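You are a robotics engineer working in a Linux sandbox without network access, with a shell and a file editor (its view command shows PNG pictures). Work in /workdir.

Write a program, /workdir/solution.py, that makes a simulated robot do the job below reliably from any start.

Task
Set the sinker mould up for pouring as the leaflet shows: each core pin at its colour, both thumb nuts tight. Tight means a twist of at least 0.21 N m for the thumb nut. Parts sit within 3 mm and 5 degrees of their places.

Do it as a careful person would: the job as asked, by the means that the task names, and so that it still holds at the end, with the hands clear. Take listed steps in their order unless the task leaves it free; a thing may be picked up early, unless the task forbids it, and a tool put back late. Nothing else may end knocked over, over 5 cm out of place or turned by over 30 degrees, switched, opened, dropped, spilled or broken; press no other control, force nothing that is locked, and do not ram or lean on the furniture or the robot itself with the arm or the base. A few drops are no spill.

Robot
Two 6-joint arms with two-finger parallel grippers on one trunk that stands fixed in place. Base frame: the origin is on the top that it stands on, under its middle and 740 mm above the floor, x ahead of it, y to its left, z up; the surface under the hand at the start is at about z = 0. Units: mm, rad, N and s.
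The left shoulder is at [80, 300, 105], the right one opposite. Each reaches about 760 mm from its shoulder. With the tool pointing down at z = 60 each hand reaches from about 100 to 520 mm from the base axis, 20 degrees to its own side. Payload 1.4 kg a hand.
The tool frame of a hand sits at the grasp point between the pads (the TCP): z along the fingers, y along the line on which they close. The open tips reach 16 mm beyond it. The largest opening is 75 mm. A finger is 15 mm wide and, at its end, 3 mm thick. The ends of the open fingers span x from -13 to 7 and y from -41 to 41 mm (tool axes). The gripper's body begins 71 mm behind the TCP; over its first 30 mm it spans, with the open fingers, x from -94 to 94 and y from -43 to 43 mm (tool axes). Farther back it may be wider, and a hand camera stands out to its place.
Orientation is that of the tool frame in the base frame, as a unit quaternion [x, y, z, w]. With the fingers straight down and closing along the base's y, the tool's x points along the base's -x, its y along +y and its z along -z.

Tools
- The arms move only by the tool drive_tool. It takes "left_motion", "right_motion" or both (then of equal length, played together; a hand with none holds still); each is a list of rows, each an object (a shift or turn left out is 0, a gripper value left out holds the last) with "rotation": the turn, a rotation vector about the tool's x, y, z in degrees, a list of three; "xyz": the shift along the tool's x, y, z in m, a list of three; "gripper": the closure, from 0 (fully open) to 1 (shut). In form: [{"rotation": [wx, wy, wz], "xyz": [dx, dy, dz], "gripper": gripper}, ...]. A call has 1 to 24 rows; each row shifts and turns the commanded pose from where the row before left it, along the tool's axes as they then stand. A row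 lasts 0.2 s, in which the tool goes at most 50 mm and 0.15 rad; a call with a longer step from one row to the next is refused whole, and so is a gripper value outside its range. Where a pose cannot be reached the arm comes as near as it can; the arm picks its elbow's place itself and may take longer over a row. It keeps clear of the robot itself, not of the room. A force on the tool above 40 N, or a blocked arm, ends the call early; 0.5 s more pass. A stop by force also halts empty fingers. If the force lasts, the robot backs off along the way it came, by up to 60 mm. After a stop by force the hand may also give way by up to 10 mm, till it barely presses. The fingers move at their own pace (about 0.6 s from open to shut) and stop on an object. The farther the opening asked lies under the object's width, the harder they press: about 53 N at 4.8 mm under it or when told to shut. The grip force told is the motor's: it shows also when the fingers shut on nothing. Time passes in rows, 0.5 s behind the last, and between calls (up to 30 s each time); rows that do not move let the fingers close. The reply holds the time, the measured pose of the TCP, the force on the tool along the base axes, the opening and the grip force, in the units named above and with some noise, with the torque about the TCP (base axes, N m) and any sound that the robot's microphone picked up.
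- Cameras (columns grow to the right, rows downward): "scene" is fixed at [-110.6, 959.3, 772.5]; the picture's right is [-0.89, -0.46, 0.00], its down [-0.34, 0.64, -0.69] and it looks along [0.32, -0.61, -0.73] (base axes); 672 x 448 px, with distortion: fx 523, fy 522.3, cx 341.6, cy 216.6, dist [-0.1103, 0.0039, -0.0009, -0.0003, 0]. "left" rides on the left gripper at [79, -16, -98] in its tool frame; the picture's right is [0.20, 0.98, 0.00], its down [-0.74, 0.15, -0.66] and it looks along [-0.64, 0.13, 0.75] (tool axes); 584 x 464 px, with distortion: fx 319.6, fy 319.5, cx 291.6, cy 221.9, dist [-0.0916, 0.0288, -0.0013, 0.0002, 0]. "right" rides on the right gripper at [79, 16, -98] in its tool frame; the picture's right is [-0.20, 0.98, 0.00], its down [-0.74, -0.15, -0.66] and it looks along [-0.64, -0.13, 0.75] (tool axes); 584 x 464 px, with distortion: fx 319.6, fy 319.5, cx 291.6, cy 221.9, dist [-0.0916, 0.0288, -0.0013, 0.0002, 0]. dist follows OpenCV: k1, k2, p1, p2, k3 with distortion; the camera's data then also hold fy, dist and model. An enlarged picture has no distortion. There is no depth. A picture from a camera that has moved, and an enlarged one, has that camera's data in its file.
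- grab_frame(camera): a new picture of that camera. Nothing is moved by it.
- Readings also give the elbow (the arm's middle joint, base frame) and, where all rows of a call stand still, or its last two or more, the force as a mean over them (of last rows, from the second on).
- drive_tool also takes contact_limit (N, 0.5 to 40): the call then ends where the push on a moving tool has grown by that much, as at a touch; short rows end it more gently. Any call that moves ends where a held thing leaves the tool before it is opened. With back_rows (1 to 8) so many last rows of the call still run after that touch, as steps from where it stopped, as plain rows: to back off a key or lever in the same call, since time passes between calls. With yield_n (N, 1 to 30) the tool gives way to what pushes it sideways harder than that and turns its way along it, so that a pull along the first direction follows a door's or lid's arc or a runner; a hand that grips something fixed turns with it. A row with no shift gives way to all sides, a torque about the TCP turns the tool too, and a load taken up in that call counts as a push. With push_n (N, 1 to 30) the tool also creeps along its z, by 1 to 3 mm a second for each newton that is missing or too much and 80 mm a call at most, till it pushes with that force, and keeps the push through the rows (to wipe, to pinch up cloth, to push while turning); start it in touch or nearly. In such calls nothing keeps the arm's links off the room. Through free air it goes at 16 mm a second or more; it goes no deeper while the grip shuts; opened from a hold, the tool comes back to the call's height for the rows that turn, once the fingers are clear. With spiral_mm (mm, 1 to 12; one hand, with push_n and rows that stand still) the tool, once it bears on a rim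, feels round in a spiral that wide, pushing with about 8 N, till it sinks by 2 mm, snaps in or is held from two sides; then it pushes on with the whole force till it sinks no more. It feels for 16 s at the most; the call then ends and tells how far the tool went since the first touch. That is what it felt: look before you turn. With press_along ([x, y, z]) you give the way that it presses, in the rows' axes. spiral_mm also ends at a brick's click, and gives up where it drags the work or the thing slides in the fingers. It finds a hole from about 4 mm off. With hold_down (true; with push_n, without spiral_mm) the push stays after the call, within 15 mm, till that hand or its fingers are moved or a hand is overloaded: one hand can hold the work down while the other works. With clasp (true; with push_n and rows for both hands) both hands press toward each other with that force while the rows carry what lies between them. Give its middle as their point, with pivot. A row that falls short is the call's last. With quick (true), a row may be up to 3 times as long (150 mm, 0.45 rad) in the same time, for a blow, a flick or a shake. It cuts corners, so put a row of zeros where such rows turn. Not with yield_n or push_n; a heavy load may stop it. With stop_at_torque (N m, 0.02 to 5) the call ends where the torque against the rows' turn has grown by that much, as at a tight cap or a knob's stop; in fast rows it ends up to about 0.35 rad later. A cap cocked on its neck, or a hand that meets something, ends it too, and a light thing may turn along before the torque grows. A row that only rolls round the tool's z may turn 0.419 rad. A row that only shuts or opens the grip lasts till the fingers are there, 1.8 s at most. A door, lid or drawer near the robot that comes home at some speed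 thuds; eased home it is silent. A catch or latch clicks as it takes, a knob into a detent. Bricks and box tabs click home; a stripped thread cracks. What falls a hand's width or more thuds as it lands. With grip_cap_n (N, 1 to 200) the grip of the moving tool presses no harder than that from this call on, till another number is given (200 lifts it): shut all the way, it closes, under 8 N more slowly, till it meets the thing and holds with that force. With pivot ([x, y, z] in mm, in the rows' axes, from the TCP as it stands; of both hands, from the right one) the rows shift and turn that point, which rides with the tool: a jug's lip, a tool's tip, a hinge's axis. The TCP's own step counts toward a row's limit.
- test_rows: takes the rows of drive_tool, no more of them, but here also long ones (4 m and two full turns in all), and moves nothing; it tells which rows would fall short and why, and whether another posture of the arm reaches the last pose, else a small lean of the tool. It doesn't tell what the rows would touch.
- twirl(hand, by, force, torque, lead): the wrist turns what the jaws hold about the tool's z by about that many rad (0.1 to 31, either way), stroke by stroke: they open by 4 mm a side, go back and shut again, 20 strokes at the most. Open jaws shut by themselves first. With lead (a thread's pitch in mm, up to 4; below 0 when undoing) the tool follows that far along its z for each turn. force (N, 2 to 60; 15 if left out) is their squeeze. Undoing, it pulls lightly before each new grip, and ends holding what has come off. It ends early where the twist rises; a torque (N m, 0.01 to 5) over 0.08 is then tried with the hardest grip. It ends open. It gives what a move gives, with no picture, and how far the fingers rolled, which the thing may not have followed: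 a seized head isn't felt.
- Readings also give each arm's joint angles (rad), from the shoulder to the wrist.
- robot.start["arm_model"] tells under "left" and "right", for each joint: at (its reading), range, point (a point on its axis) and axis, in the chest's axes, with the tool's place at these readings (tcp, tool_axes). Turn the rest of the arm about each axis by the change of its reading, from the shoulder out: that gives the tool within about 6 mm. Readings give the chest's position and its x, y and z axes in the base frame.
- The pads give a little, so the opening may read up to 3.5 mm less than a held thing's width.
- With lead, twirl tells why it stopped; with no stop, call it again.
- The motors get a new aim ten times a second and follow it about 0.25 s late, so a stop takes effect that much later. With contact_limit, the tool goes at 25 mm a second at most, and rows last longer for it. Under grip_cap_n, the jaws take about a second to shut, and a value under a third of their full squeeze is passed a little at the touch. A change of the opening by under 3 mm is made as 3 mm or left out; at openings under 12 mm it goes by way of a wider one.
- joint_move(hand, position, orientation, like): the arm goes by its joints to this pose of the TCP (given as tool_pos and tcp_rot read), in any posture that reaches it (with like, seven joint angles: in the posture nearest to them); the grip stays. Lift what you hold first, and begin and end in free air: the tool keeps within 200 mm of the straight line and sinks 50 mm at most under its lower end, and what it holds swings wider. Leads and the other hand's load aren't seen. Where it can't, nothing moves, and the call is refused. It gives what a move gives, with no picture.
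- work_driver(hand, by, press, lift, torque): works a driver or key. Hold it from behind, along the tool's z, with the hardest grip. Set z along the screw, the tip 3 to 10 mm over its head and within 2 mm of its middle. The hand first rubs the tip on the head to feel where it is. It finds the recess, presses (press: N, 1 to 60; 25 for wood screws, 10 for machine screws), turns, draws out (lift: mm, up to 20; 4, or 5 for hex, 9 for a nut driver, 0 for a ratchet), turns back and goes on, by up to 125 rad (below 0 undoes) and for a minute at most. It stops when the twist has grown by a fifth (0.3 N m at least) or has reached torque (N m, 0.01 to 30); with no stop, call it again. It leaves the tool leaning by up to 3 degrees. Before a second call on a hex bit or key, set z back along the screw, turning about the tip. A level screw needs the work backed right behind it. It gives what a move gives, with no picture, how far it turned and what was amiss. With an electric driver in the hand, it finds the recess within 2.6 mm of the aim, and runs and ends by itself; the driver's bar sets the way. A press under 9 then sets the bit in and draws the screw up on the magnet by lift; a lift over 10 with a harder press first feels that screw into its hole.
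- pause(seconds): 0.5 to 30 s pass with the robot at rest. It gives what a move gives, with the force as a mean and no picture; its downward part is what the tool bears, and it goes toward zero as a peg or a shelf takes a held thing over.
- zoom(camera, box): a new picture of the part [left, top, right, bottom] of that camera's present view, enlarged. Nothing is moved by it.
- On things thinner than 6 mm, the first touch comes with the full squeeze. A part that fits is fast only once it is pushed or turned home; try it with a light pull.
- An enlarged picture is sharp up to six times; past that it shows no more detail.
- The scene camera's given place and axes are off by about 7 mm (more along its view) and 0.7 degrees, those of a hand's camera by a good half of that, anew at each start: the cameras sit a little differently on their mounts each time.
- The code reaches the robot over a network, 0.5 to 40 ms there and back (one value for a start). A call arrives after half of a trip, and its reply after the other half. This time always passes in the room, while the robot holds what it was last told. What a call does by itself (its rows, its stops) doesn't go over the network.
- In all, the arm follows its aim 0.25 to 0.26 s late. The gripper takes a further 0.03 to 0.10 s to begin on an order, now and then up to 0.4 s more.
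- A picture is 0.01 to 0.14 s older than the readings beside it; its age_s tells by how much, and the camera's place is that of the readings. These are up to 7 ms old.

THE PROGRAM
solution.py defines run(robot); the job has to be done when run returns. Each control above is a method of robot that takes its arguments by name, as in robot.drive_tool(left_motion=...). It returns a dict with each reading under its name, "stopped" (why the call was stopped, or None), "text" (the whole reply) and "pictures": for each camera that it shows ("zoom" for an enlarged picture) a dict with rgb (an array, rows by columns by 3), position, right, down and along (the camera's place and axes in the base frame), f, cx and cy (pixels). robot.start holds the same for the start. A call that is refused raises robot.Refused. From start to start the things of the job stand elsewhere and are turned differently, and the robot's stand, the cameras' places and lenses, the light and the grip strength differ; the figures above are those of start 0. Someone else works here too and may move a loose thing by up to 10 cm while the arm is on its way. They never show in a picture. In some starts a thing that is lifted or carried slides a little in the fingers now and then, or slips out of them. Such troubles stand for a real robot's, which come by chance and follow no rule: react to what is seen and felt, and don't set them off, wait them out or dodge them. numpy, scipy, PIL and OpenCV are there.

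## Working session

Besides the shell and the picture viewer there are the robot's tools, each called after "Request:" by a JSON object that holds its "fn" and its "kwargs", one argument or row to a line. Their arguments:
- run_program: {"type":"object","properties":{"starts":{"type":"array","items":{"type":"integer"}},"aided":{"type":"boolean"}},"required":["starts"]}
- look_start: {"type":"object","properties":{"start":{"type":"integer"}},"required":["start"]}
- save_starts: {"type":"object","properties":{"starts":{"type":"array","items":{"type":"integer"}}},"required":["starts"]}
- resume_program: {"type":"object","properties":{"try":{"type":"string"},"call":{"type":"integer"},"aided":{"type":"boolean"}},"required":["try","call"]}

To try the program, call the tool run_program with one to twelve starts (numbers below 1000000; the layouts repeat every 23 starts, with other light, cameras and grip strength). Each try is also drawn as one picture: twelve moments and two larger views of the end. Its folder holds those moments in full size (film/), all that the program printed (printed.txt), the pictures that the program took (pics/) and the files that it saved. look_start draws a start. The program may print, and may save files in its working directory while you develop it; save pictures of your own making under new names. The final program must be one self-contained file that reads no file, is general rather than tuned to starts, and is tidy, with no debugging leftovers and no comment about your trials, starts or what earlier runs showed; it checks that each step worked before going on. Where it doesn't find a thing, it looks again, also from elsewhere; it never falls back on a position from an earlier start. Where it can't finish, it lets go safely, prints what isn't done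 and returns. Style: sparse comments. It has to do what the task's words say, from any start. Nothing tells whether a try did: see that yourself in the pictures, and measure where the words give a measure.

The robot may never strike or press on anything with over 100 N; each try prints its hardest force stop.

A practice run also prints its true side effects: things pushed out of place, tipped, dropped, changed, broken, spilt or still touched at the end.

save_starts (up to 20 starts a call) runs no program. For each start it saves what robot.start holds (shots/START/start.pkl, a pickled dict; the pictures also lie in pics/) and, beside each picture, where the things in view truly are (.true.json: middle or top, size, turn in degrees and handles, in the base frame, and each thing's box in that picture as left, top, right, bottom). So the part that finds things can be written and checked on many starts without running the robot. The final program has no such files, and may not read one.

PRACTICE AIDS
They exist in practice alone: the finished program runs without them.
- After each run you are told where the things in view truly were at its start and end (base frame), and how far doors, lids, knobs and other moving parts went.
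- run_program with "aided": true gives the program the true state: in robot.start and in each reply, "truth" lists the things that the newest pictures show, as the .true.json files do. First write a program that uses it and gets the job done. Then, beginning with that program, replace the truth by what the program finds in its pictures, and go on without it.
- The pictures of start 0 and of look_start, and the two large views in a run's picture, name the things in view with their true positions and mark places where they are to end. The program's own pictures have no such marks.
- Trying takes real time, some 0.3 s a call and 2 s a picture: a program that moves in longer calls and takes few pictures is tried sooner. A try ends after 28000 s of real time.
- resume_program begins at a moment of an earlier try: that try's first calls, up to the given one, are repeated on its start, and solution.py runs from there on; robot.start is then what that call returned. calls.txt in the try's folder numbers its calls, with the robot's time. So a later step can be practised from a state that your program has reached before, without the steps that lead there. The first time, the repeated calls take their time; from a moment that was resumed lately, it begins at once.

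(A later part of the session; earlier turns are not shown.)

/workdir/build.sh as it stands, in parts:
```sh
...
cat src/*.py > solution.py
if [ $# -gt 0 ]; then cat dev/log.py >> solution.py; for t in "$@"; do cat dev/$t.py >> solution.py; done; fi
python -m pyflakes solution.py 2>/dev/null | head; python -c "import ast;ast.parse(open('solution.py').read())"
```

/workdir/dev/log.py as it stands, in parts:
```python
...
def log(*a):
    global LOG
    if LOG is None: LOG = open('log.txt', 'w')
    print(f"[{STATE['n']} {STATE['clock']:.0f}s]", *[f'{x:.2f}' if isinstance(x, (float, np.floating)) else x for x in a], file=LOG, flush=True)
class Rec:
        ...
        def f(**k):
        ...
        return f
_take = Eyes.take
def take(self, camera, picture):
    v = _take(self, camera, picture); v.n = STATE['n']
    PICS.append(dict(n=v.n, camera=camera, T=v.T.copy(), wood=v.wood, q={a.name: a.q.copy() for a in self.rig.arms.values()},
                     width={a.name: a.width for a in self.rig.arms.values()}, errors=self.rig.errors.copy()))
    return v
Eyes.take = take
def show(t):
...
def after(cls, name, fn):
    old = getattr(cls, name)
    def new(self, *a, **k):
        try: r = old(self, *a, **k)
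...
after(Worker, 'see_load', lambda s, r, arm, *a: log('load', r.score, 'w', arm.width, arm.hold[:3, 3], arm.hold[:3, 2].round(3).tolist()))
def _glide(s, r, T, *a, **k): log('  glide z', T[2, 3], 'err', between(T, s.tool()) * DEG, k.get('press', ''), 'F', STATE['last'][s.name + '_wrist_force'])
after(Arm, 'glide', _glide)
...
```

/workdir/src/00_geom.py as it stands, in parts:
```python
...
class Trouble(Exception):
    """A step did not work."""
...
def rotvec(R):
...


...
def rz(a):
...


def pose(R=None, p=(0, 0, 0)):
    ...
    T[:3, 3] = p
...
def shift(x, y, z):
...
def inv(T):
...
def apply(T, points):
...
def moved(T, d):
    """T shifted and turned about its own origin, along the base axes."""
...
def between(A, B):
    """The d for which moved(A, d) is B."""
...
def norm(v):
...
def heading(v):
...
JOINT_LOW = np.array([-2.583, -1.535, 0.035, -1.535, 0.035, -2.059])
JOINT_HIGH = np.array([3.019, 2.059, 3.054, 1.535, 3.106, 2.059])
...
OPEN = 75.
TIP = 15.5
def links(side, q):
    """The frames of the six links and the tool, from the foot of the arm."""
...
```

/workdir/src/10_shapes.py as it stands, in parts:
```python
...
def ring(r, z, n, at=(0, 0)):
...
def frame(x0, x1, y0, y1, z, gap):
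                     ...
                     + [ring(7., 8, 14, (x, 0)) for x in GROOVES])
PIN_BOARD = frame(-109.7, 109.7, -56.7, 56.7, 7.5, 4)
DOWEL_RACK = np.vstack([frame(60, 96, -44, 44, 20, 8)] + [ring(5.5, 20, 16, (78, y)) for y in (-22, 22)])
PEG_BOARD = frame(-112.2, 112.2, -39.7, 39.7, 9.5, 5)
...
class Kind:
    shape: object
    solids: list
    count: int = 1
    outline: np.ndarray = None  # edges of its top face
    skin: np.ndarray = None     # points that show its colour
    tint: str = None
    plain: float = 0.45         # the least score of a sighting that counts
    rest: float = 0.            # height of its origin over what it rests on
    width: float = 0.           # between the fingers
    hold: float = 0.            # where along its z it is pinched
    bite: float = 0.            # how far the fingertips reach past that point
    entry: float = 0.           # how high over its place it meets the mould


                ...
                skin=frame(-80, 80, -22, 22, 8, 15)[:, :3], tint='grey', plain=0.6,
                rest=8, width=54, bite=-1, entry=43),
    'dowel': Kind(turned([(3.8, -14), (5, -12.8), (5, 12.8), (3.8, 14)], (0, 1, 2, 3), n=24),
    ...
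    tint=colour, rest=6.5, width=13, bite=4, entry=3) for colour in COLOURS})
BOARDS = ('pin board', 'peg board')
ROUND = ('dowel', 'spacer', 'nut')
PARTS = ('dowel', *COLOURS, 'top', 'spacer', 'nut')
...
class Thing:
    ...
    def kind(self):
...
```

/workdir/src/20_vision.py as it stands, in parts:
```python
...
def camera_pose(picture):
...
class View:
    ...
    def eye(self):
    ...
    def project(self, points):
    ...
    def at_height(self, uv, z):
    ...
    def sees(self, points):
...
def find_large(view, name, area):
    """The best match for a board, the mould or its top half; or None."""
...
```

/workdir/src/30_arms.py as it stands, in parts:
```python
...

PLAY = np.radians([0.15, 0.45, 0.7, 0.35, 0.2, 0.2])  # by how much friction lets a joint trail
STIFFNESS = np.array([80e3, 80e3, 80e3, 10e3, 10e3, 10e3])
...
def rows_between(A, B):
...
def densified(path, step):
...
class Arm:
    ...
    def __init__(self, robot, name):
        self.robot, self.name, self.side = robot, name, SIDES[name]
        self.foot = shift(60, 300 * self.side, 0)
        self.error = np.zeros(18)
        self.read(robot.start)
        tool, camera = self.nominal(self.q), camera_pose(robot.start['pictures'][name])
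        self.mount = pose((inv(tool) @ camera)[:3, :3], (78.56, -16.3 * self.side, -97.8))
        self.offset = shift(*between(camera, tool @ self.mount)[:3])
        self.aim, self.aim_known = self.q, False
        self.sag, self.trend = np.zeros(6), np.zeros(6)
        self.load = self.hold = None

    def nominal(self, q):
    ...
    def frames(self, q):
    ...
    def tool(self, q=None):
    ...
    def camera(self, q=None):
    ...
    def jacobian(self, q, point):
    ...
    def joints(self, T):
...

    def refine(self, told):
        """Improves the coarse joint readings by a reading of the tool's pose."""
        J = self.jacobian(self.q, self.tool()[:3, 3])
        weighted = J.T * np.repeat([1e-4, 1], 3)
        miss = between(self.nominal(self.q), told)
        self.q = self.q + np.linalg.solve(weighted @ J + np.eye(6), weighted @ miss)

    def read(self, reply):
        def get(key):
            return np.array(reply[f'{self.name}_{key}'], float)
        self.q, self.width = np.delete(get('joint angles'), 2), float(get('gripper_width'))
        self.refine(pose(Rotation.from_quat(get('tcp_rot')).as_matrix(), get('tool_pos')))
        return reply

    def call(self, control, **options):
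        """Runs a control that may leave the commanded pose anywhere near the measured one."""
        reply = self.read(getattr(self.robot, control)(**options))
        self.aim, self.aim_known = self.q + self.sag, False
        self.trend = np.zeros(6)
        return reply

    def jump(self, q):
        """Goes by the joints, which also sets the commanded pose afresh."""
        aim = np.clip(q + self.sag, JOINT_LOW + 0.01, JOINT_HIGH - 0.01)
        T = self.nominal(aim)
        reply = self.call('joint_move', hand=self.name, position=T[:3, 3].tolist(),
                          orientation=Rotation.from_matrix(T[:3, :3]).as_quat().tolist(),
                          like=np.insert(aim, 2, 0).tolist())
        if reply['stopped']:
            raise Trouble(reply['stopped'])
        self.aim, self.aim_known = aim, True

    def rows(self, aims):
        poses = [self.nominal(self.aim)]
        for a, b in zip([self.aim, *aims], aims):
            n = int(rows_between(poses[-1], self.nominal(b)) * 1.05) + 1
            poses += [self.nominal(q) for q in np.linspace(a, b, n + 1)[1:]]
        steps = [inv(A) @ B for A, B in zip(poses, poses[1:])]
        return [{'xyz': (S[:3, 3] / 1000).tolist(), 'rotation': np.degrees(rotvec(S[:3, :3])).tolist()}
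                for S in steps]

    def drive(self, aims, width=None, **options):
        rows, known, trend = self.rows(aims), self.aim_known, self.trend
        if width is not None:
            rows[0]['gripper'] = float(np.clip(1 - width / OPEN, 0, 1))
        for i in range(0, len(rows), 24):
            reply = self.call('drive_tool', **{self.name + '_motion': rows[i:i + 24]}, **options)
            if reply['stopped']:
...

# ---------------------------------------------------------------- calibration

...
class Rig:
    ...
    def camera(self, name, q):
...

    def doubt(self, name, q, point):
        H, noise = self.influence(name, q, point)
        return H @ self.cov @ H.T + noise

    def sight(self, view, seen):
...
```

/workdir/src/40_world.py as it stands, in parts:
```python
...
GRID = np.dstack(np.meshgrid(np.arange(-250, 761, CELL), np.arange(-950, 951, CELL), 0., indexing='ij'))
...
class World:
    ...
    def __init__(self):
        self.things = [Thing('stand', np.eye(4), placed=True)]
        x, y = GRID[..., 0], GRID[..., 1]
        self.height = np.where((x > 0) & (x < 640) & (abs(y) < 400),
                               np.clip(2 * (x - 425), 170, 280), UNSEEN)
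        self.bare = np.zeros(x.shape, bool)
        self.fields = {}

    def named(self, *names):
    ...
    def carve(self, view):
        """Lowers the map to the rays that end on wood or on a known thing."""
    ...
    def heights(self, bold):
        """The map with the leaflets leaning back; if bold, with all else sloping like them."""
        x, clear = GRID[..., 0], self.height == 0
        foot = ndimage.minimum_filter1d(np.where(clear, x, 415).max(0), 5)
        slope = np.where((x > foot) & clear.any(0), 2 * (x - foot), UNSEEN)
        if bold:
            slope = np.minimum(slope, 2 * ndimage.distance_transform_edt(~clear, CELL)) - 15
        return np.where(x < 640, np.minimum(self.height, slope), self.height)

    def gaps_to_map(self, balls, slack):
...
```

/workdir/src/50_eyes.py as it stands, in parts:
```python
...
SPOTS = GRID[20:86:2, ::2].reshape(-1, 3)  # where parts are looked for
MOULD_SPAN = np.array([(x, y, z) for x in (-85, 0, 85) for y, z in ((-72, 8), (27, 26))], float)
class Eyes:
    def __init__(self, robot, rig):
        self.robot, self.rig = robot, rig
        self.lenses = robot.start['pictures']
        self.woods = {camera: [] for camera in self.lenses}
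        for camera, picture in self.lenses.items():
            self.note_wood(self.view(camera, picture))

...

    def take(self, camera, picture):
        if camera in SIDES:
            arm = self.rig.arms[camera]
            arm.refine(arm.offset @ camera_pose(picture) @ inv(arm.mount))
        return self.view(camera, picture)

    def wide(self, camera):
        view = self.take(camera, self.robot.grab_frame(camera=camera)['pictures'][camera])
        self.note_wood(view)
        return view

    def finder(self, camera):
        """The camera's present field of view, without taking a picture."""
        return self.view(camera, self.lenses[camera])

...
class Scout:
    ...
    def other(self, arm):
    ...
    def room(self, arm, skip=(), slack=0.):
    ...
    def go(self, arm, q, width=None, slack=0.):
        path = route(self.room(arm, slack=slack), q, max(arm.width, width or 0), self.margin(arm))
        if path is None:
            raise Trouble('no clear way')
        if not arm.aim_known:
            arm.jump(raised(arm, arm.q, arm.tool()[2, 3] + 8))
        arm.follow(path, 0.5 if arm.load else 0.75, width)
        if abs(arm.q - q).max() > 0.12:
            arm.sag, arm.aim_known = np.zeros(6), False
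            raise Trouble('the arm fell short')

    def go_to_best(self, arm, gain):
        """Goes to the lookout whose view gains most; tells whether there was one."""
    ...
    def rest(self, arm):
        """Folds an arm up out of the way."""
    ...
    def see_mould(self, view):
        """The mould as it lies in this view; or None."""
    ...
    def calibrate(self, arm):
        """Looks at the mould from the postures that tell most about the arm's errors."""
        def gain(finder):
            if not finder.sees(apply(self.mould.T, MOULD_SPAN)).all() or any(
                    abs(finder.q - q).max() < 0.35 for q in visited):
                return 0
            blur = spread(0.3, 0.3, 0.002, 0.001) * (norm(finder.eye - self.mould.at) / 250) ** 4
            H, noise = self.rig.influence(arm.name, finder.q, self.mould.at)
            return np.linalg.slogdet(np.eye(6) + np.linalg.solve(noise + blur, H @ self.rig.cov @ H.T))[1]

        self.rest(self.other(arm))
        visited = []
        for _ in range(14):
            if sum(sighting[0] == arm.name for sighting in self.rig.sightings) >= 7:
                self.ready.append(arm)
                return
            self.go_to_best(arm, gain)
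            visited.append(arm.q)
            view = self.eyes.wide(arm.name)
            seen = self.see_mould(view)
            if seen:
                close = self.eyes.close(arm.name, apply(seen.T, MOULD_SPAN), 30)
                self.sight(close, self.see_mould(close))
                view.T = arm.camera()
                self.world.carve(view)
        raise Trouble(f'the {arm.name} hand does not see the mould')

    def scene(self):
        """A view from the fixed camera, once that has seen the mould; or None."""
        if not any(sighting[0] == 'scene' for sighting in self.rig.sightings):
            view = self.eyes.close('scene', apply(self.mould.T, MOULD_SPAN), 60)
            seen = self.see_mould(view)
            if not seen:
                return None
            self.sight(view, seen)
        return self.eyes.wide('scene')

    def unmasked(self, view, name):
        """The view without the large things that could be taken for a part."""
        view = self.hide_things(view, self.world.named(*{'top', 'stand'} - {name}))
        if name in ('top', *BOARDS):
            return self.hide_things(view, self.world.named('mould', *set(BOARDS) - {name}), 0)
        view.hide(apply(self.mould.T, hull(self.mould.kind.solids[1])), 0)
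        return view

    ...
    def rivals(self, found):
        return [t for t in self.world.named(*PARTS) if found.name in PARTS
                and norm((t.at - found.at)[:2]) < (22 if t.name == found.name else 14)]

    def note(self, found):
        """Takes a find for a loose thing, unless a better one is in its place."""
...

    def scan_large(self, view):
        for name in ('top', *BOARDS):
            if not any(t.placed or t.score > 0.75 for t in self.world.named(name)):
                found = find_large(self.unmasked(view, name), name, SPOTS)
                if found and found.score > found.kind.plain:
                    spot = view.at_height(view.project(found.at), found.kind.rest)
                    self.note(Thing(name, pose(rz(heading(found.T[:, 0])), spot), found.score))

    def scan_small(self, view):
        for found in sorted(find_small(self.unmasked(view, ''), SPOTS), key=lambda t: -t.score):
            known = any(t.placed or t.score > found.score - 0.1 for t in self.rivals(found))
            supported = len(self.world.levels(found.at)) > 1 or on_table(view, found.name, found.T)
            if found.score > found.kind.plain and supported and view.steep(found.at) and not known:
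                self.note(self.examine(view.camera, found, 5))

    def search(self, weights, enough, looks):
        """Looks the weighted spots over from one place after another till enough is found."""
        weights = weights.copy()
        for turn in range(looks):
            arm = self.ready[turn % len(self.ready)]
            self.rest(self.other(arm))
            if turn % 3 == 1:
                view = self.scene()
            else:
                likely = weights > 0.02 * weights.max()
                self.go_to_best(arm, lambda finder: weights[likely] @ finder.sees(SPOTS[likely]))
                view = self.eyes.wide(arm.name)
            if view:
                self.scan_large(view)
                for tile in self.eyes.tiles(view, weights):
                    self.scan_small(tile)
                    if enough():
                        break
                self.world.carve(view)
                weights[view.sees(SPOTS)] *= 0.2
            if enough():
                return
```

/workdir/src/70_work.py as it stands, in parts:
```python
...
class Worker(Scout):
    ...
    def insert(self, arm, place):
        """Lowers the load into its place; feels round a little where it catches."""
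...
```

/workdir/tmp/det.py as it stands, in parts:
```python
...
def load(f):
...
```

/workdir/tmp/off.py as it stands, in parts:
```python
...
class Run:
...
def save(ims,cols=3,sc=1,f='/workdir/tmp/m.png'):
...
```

```bash
cd /workdir; cat > tmp/t.py <<'E'
from off import *
E=np.mean([[between(links(1,a)[-1],links(1,q)[-1])*np.repeat([1,57.3],3) for tag,a,q,t in pickle.load(open(f'runs/013_start{s}/fric.pkl','rb'))] for s in(10,17)],0)
print(E[:50].reshape(10,5,6).mean(1)); print(E[:25,:3].T.round(1))
E
python tmp/t.py; sed -n 3,4p runs/013_start10/calls.txt | cut -c1-500; python - <<'E'
import pickle
L=pickle.load(open('/workdir/runs/011_start5/log.pkl','rb'))
print([c[3]['text'] for c in L['calls'] if c[1]=='drive_tool'][5][:900])
E
```

```text
[[-0.19 -0.38  0.18 -0.02  0.07 -0.12]
 [ 0.17 -0.31  0.11 -0.05  0.2  -0.1 ]
 [ 0.07 -0.54  0.29 -0.07  0.23 -0.04]
 [ 0.34 -0.49  0.63 -0.05  0.19 -0.05]
 [ 0.53 -0.46  0.58 -0.05  0.2  -0.01]
 [ 0.61 -0.9   1.28 -0.03  0.23 -0.07]
 [ 1.12 -1.43  1.84 -0.06  0.18 -0.1 ]
 [ 1.14 -1.46  1.84 -0.01  0.25 -0.09]
 [ 1.44 -1.41  1.99  0.04  0.23 -0.13]
 [ 1.56 -1.66  2.34 -0.04  0.29 -0.15]]
[[-0.4  0.3 -0.3 -0.3 -0.2  0.2  0.   0.   0.1  0.5  0.2 -0.   0.   0.2 -0.1  0.3 -0.1  0.5  1.  -0.1  0.   0.8  1.2  0.2  0.5]
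 [-0.3 -0.4 -0.4 -0.4 -0.4 -0.1 -0.4 -0.3 -0.6 -0.2 -0.3 -0.4 -0.3 -0.9 -0.8 -0.5 -0.5 -0.4 -0.7 -0.4 -0.4 -0.3 -0.1 -0.9 -0.7]
 [ 0.1  0.4  0.3  0.3 -0.2  0.  -0.1  0.2  0.7 -0.2  0.2  0.5  0.8  0.4 -0.5  0.6  0.7  0.8  0.1  1.   0.7  0.4  0.9  0.6  0.3]]
3 8.4 s drive_tool
4 12.2 s drive_tool
clock: 72.2
left_tool_pos: [184.8, 422.9, 185.3]
left_tcp_rot: [0.878, -0.41, -0.09, -0.228]
left_wrist_force: [0.1, -3.4, -1.9]
left_ft_torque: [0.02, -0.04, 0.06]
left_gripper_width: 75.1
left_gripper_force: 0.1
left_joint angles: [-0.679, -0.648, 0.0, 2.047, 1.391, 1.929, 1.525]
left_elbow: [-48.1, 213.0, 315.8]
right_tool_pos: [261.2, -299.9, 271.2]
right_tcp_rot: [0.0, 0.957, -0.002, 0.289]
right_wrist_force: [0.0, 0.7, -0.1]
right_ft_torque: [0.01, 0.0, -0.01]
right_gripper_width: 75.1
right_gripper_force: 0.0
right_joint angles: [0.005, -0.452, 0.0, 1.609, 1.398, 1.578, 0.003]
right_elbow: [-34.8, -300.1, 343.2]
left joints allow a turn about the tool's z of: [4.014, -0.349]
chest position: [0.1, -0.0, 104.9]
chest axes: [[1.0, 0.0, 0.0], [0.0, 1.0, 0.0], [0.0, 0.0, 1.0]]
```

```bash
cd /workdir
python - <<'E'
s=open('src/30_arms.py').read()
s=s.replace("PLAY = np.radians([0.15, 0.45, 0.7, 0.35, 0.2, 0.2])","PLAY = np.radians([0.15, 0.35, 0.35, 0.25, 0.2, 0.2])")
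s=s.replace('''        tool, camera = self.nominal(self.q), camera_pose(robot.start['pictures'][name])
        self.mount = pose((inv(tool) @ camera)[:3, :3], (78.56, -16.3 * self.side, -97.8))
        self.offset = shift(*between(camera, tool @ self.mount)[:3])
        self.aim, self.aim_known = self.q, False
        self.sag, self.trend = np.zeros(6), np.zeros(6)
''','''        told = inv(self.nominal(self.q)) @ camera_pose(robot.start['pictures'][name])
        self.mount = pose(told[:3, :3], (78.56, -16.3 * self.side, -97.8))
        self.aim, self.sag = self.q, np.zeros(6)
        self.drift = np.inf  # rows since the commanded pose was last set outright
''')
a=s.index("    def refine(self"); b=s.index("# ---------------------------------------------------------------- calibration")
s=s[:a]+'''    def read(self, reply):
        """Takes the readings; the tool's pose refines the coarser joint angles."""
        def get(key):
            return np.array(reply[f'{self.name}_{key}'], float)
        q = np.delete(get('joint angles'), 2)
        told = pose(Rotation.from_quat(get('tcp_rot')).as_matrix(), get('tool_pos'))
        J = self.jacobian(q, self.tool(q)[:3, 3])
        weighted = J.T * np.repeat([1e-4, 1], 3)
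        self.q = q + np.linalg.solve(weighted @ J + np.eye(6), weighted @ between(self.nominal(q), told))
        self.width = float(get('gripper_width'))

    def call(self, control, **options):
        """Runs a control that may leave the commanded pose anywhere near the measured one."""
        reply = getattr(self.robot, control)(**options)
        self.read(reply)
        self.aim, self.drift = self.q, np.inf
        return reply

    def lead(self, q, press=0.):
        """How far the aim has to lie from q to bear the load and press down with that force."""
        T = self.tool(q) @ self.hold if self.load else self.tool(q)
        lift = (self.load.kind.weight if self.load else 0) - press
        return self.sag + lift * self.jacobian(q, T[:3, 3])[2] / STIFFNESS

    def jump(self, q):
        """Goes by the joints, which sets the commanded pose outright."""
        self.sag = np.zeros(6)
        aim = np.clip(q + self.lead(q), JOINT_LOW + 0.01, JOINT_HIGH - 0.01)
        T = self.nominal(aim)
        reply = self.call('joint_move', hand=self.name, position=T[:3, 3].tolist(),
                          orientation=Rotation.from_matrix(T[:3, :3]).as_quat().tolist(),
                          like=np.insert(aim, 2, 0).tolist())
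        if reply['stopped']:
            raise Trouble(reply['stopped'])
        self.aim, self.drift = aim, 0

    def drive(self, aims, width=None, **options):
        aims = np.clip(aims, JOINT_LOW, JOINT_HIGH)
        poses = [self.nominal(self.aim)]
        for a, b in zip([self.aim, *aims], aims):
            n = int(rows_between(poses[-1], self.nominal(b)) * 1.05) + 1
            poses += [self.nominal(q) for q in np.linspace(a, b, n + 1)[1:]]
        rows = [{'xyz': (S[:3, 3] / 1000).tolist(), 'rotation': np.degrees(rotvec(S[:3, :3])).tolist()}
                for S in (inv(A) @ B for A, B in zip(poses, poses[1:]))]
        if width is not None:
            rows[0]['gripper'] = float(np.clip(1 - width / OPEN, 0, 1))
        drift = self.drift + len(rows)
        for i in range(0, len(rows), 24):
            reply = self.call('drive_tool', **{self.name + '_motion': rows[i:i + 24]}, **options)
            if reply['stopped']:
                raise Trouble(reply['stopped'])
        self.aim, self.drift = aims[-1], drift

    def grip(self, width, **options):
        self.drive([self.aim] * 2, width, **options)

    def eased(self, path, pace):
        """Aims that ease along a path of joint angles, each joint led by its friction."""
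        dense = densified([self.q, *path], 0.03)
        tools = [self.nominal(q) for q in dense]
        way = np.cumsum([0] + [rows_between(A, B) + 1e-6 for A, B in zip(tools, tools[1:])])
        n = int(way[-1] / pace) + 3
        steps = np.minimum(np.minimum(np.arange(n), np.arange(n)[::-1]) + 1, 3)
        marks = np.cumsum([0, *steps]) / steps.sum() * way[-1]
        stations = np.column_stack([np.interp(marks, way, angles) for angles in dense.T])
        aims, ahead = [], np.zeros(6)
        for last, q in zip(stations, stations[1:]):
            ahead = np.clip(ahead + 2 * (q - last), -PLAY, PLAY)
            aims.append(q + ahead + self.lead(q))
        return aims

    def rocked(self, q, point, size, press=0.):
        """Aims that rock the hand about a point, less and less, to shake the joints' friction off."""
        J = self.jacobian(q, apply(self.tool(q), point))
        axis = size * self.frames(q)[0][:3, :3] @ (0.8, 1, 0.3)
        swing = np.clip(np.linalg.lstsq(J, np.r_[0, 0, 0, axis], rcond=None)[0], -2 * size, 2 * size)
        return [q + self.lead(q, press) + swing * (-1) ** i * share
                for i, share in enumerate(np.r_[np.linspace(1, 0.1, 11), 0])]

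    def follow(self, path, pace=0.7, width=None):
        aims = self.eased(path, pace)
        self.drive(aims + aims[-1:] * 2, width)

    def line_to(self, T):
        start = self.tool()
        d = between(start, T)
        path = [self.joints(moved(start, d * s)) for s in np.linspace(0, 1, int(norm(d[:3]) / 12) + 2)[1:]]
        if path[-1] is None:
            raise Trouble('out of reach')
        return [q for q in path if q is not None]

    def glide(self, T, point, pace=0.2, rock=0.025, press=0.):
        """Goes straight to T; gives by how much that point of the hand misses its place."""
        path = self.line_to(T)
        self.drive(self.eased(path, pace) + self.rocked(path[-1], point, rock, press))
        return apply(self.tool(), point) - apply(T, point)

    def settle(self, T, point, within):
        """Glides to T in free air, and learns how far the joints rest from their aim."""
        for _ in range(3):
            miss = self.glide(T, point)
            self.sag = np.clip(self.sag + 0.75 * (self.joints(T) - self.q), -0.03, 0.03)
            if norm(miss * (1, 1, 0.5)) < within:
                break
        return miss


'''+s[b:]
open('src/30_arms.py','w').write(s)

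s=open('src/50_eyes.py').read()
a=s.index("    def take(self"); b=s.index("    def wide(self"); s=s[:a]+s[b:]
s=s.replace("self.take(","self.view(").replace("        return self.view(camera, self.lenses[camera])","        return self.view(camera, self.lenses[camera])")
s=s.replace("        if not arm.aim_known:\n","        if arm.drift > 200:\n").replace("arm.sag, arm.aim_known = np.zeros(6), False","arm.drift = np.inf")
a=s.index("        self.rest(self.other(arm))\n        visited"); b=s.index("    def scene(self)")
s=s[:a]+'''        visited = []
        for _ in range(16):
            if self.rig.count(arm.name) >= 7:
                self.ready.append(arm)
                return
            if not self.rig.count('scene') or not visited:
                self.map(self.scene())
            self.rest(self.other(arm))
            if not self.go_to_best(arm, gain):
                unknown = GRID[(self.world.height > 100) & (norm(GRID - self.mould.at) < 400)][::5]
                self.go_to_best(arm, lambda finder: finder.sees(unknown[unknown[:, 0] < 420]).sum())
            view = self.eyes.wide(arm.name)
            seen = self.see_mould(view)
            if seen and all(abs(arm.q - q).max() > 0.2 for q in visited):
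                close = self.eyes.close(arm.name, apply(seen.T, MOULD_SPAN), 30)
                self.sight(close, self.see_mould(close))
                view.T = arm.camera()
            if self.rig.count(arm.name):
                self.map(view)
            visited.append(arm.q)
        raise Trouble(f'the {arm.name} hand does not see the mould')

'''+s[b:]
s=s.replace("if not any(sighting[0] == 'scene' for sighting in self.rig.sightings):","if not self.rig.count('scene'):")
a=s.index("    def scan_large"); b=s.index("    def scan_small")
s=s[:a]+'''    def map(self, view):
        """Notes the large things in a wide view, and the free room."""
        if view is None:
            return
        for name in ('top', *BOARDS):
            if not any(t.placed or t.score > 0.78 for t in self.world.named(name)):
                found = find_large(self.unmasked(view, name), name, SPOTS)
                if found and found.score > found.kind.plain:
                    spot = view.at_height(view.project(found.at), found.kind.rest)
                    self.note(Thing(name, pose(rz(heading(found.T[:, 0])), spot), found.score))
        self.world.carve(view)

'''+s[b:]
s=s.replace("                self.scan_large(view)\n","                self.map(view)\n").replace("scan_small","scan")
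s=s.replace("self.world.named('mould', *set(BOARDS) - {name}), 0)","self.world.named(*{'mould', 'peg board'} - {name}), 0)")
s=s.replace('''        return [t for t in self.world.named(*PARTS) if found.name in PARTS
                and norm((t.at - found.at)[:2]) < (22 if t.name == found.name else 14)]
''','''        if found.name in BOARDS:
            return [t for t in self.world.named(*BOARDS) if norm(t.at - found.at) < 80]
        return [t for t in self.world.named(*PARTS)
                if norm((t.at - found.at)[:2]) < (22 if t.name == found.name else 14)]
''')
open('src/50_eyes.py','w').write(s)
s=open('src/30_arms.py').read()
s=s.replace("    def doubt(self, name",'''    def count(self, name):
        return sum(sighting[0] == name for sighting in self.sightings)

    def doubt(self, name''')
open('src/30_arms.py','w').write(s)
s=open('src/40_world.py').read()
s=s.replace("        return np.where(x < 640, np.minimum(self.height, slope), self.height)\n","""        heights = np.where(x < 640, np.minimum(self.height, slope), self.height)
        if not self.surveyed and not self.named('peg board'):
            # The map cannot show anything as thin as the stem on that board.
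            for mould in self.named('mould'):
                heights = np.maximum(heights, 165 * (norm(GRID - mould.at) > 240))
        return heights
""").replace("        self.bare = np.zeros(x.shape, bool)\n","        self.bare = np.zeros(x.shape, bool)\n        self.surveyed = False\n")
open('src/40_world.py','w').write(s)
s=open('src/10_shapes.py').read()
s=s.replace("BOARDS = ('pin board', 'peg board')","BOARDS = ('peg board', 'pin board')")
s=s.replace("DOWEL_RACK = np.vstack([frame(60, 96, -44, 44, 20, 8)] + [ring(5.5, 20, 16, (78, y)) for y in (-22, 22)])","""RACKS = np.vstack([frame(60, 96, -44, 44, 20, 5)] + [ring(5.5, 20, 30, (78, y)) for y in (-22, 22)]
                  + [frame(-22.5, -12.5, y - 12.5, y + 12.5, 13, 4) for y in (-44, 0, 44)])""").replace("DOWEL_RACK","RACKS").replace("56.7, 7.5, 4)","56.7, 7.5, 6)")
s=s.replace("    entry: float = 0. ","    weight: float = 0.\n    entry: float = 0. ").replace("bite=-1, entry=43","bite=-1, weight=3.8, entry=43")
open('src/10_shapes.py','w').write(s)
s=open('dev/log.py').read()
s=s.replace("_take = Eyes.take","_take = Eyes.view").replace("    v = _take(self, camera, picture); v.n = STATE['n']\n","    v = _take(self, camera, picture); v.n = STATE['n']\n    if picture is self.lenses[camera]: return v\n").replace("Eyes.take = take","Eyes.view = take")
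a=s.index("def _glide")
s=s[:a]+'''after(Arm, 'glide', lambda s, r, T, *a, **k: log('  glide z', T[2, 3], 'miss', r, k.get('press', ''), 'F', STATE['last'][s.name + '_wrist_force']))
'''
open('dev/log.py','w').write(s)
E
grep -h examine runs/011_start{5,17}/log.txt | awk '{print $1,$4,$5,$NF}' | sed 's/\[[^ ]* s/ /' | tr '\n' ';' | cut -c1-1800; cat > tmp/t.py <<'E'
from off import *
ims=[cv2.imread(f)[...,::-1] for f in sorted(glob.glob('runs/007_start10/pics/0[1256][5489]_zoom.png')) if f[-12:-9] in('015','028','059')]
r=Run('runs/011_start5'); ims+=[r.view(n).rgb for n in(138,144,161)]
save(ims,3,.85)
E
python tmp/t.py
```

```text
[26 left dowel 0.47;[28 left dowel 0.90;[30 left nut 0.59;[31 left spacer 0.81;[34 left nut 0.64;[35 left spacer 0.81; cene dowel[176.8 s0.73; cene red[162.9 s0.57; cene red[162.8 s0.56; cene blue[ s0.56; cene blue[ s0.56; cene blue[ s0.57; cene dowel[486.9 s0.35; cene yellow[274.9 s0.54; cene dowel[327.5 s0.26; cene blue[ s0.55; cene blue[ s0.56; cene dowel[326.8 s0.41; cene blue[ s0.57; cene blue[ s0.55; cene dowel[-96. s0.26;[70 left dowel 0.24;[72 left dowel 0.25;[74 left dowel 0.25;[77 left dowel 0.22;[80 left dowel 0.25;[81 left dowel 0.19;[86 left dowel 0.46;[88 left dowel 0.25;[91 left dowel 0.48;[93 left dowel 0.23; cene red[163.4 s0.59; cene red[162.9 s0.59; cene blue[ s0.57; cene blue[ s0.57;[117 left dowel 0.38;[119 left dowel 0.38;[121 left yellow 0.00;[123 left dowel 0.22;[125 left nut 0.54;[128 left nut 0.53;[129 left dowel 0.40;[130 left dowel 0.18;[132 left dowel 0.20;[138 left dowel 0.88;[34 left spacer 0.75;[35 left dowel 0.65;[37 left spacer 0.86;[38 left nut 0.60;[39 left dowel 0.28;[41 left dowel 0.85;[42 left red 0.00;[44 left nut 0.57; cene nut[159.2 s0.63; cene dowel[ s0.43; cene dowel[ s0.34; cene dowel[212.6 s0.35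; cene nut[159.2 s0.64; cene dowel[-112.1 s0.43; cene dowel[ s0.37; cene dowel[ s0.30; cene dowel[ s0.27; cene nut[159.2 s0.64; cene dowel[-49. s0.26; cene dowel[ s0.29; cene dowel[ s0.29; cene dowel[498.9 s0.36;[77 left blue 0.62;[78 left red 0.42;[81 left blue 0.64;[82 left red 0.38;[83 left red 0.40;[84 left red 0.37;[85 left red 0.37;[88 left blue 0.66;[89 left red 0.35;[90 left red 0.47;[95 left yellow 0.53;[96 left yellow 0.55;[97 left red 0.51;[98 left dowel 0.42;[100 left yellow 0.51;[101 left yellow 0.51;[103 left red 0.49;[104 left dowel 0.39;[106 left yellow 0.50;[107 left yellow 0.52;[109 left yellow 0.53;[110 left yellow 
```

View /workdir/tmp/m.png

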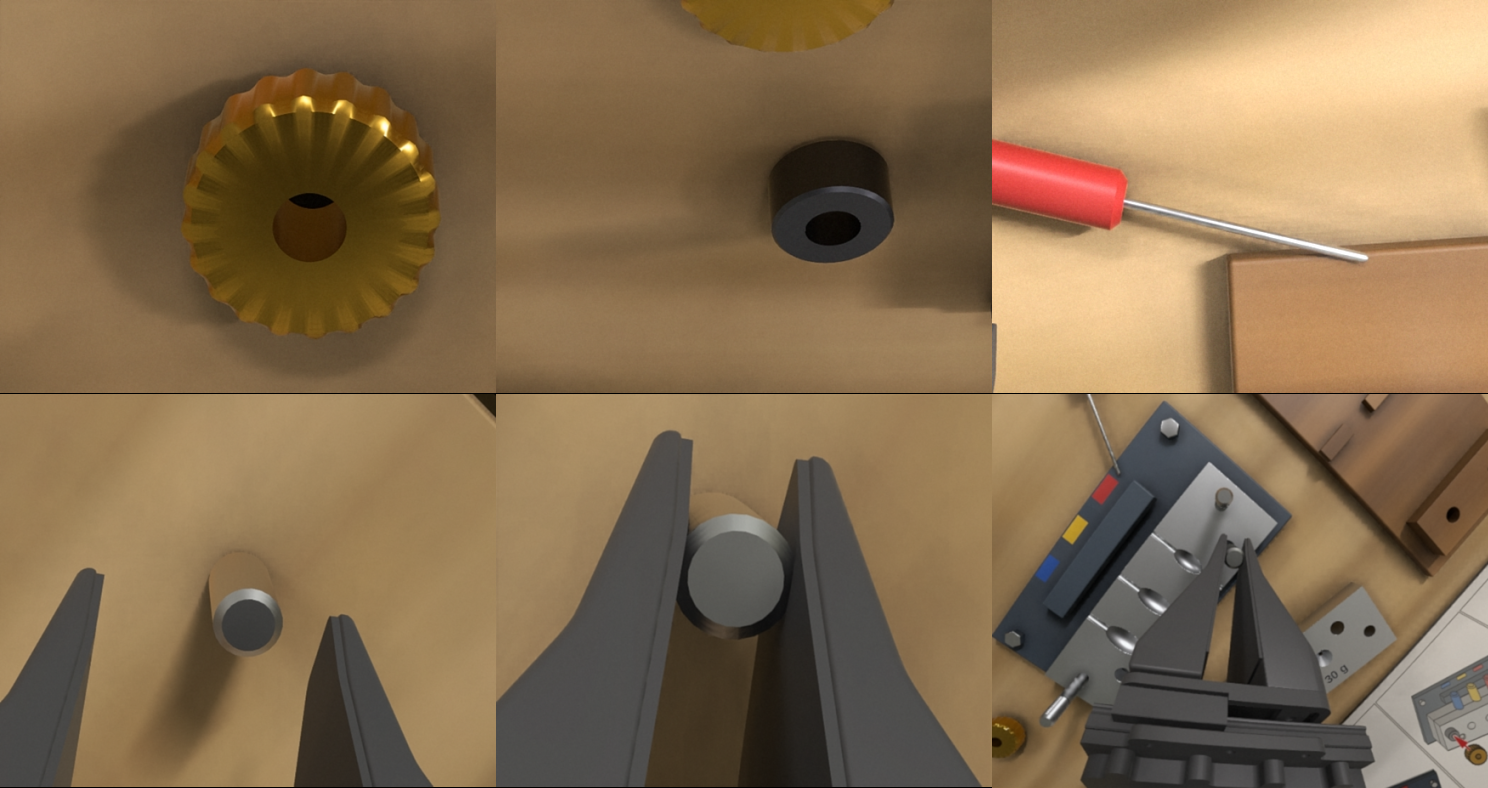

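```bash
cd /workdir; ls; wc -l src/*.py dev/*.py
```

```text
build.sh
dev
old
pics
runs
shots
solution.py
src
start0
tmp
  141 src/00_geom.py
  275 src/10_shapes.py
  283 src/20_vision.py
  239 src/30_arms.py
  153 src/40_world.py
  309 src/50_eyes.py
  150 src/60_plan.py
  181 src/70_work.py
   34 dev/first.py
   16 dev/fric.py
   59 dev/log.py
   14 dev/survey.py
 1854 total
```

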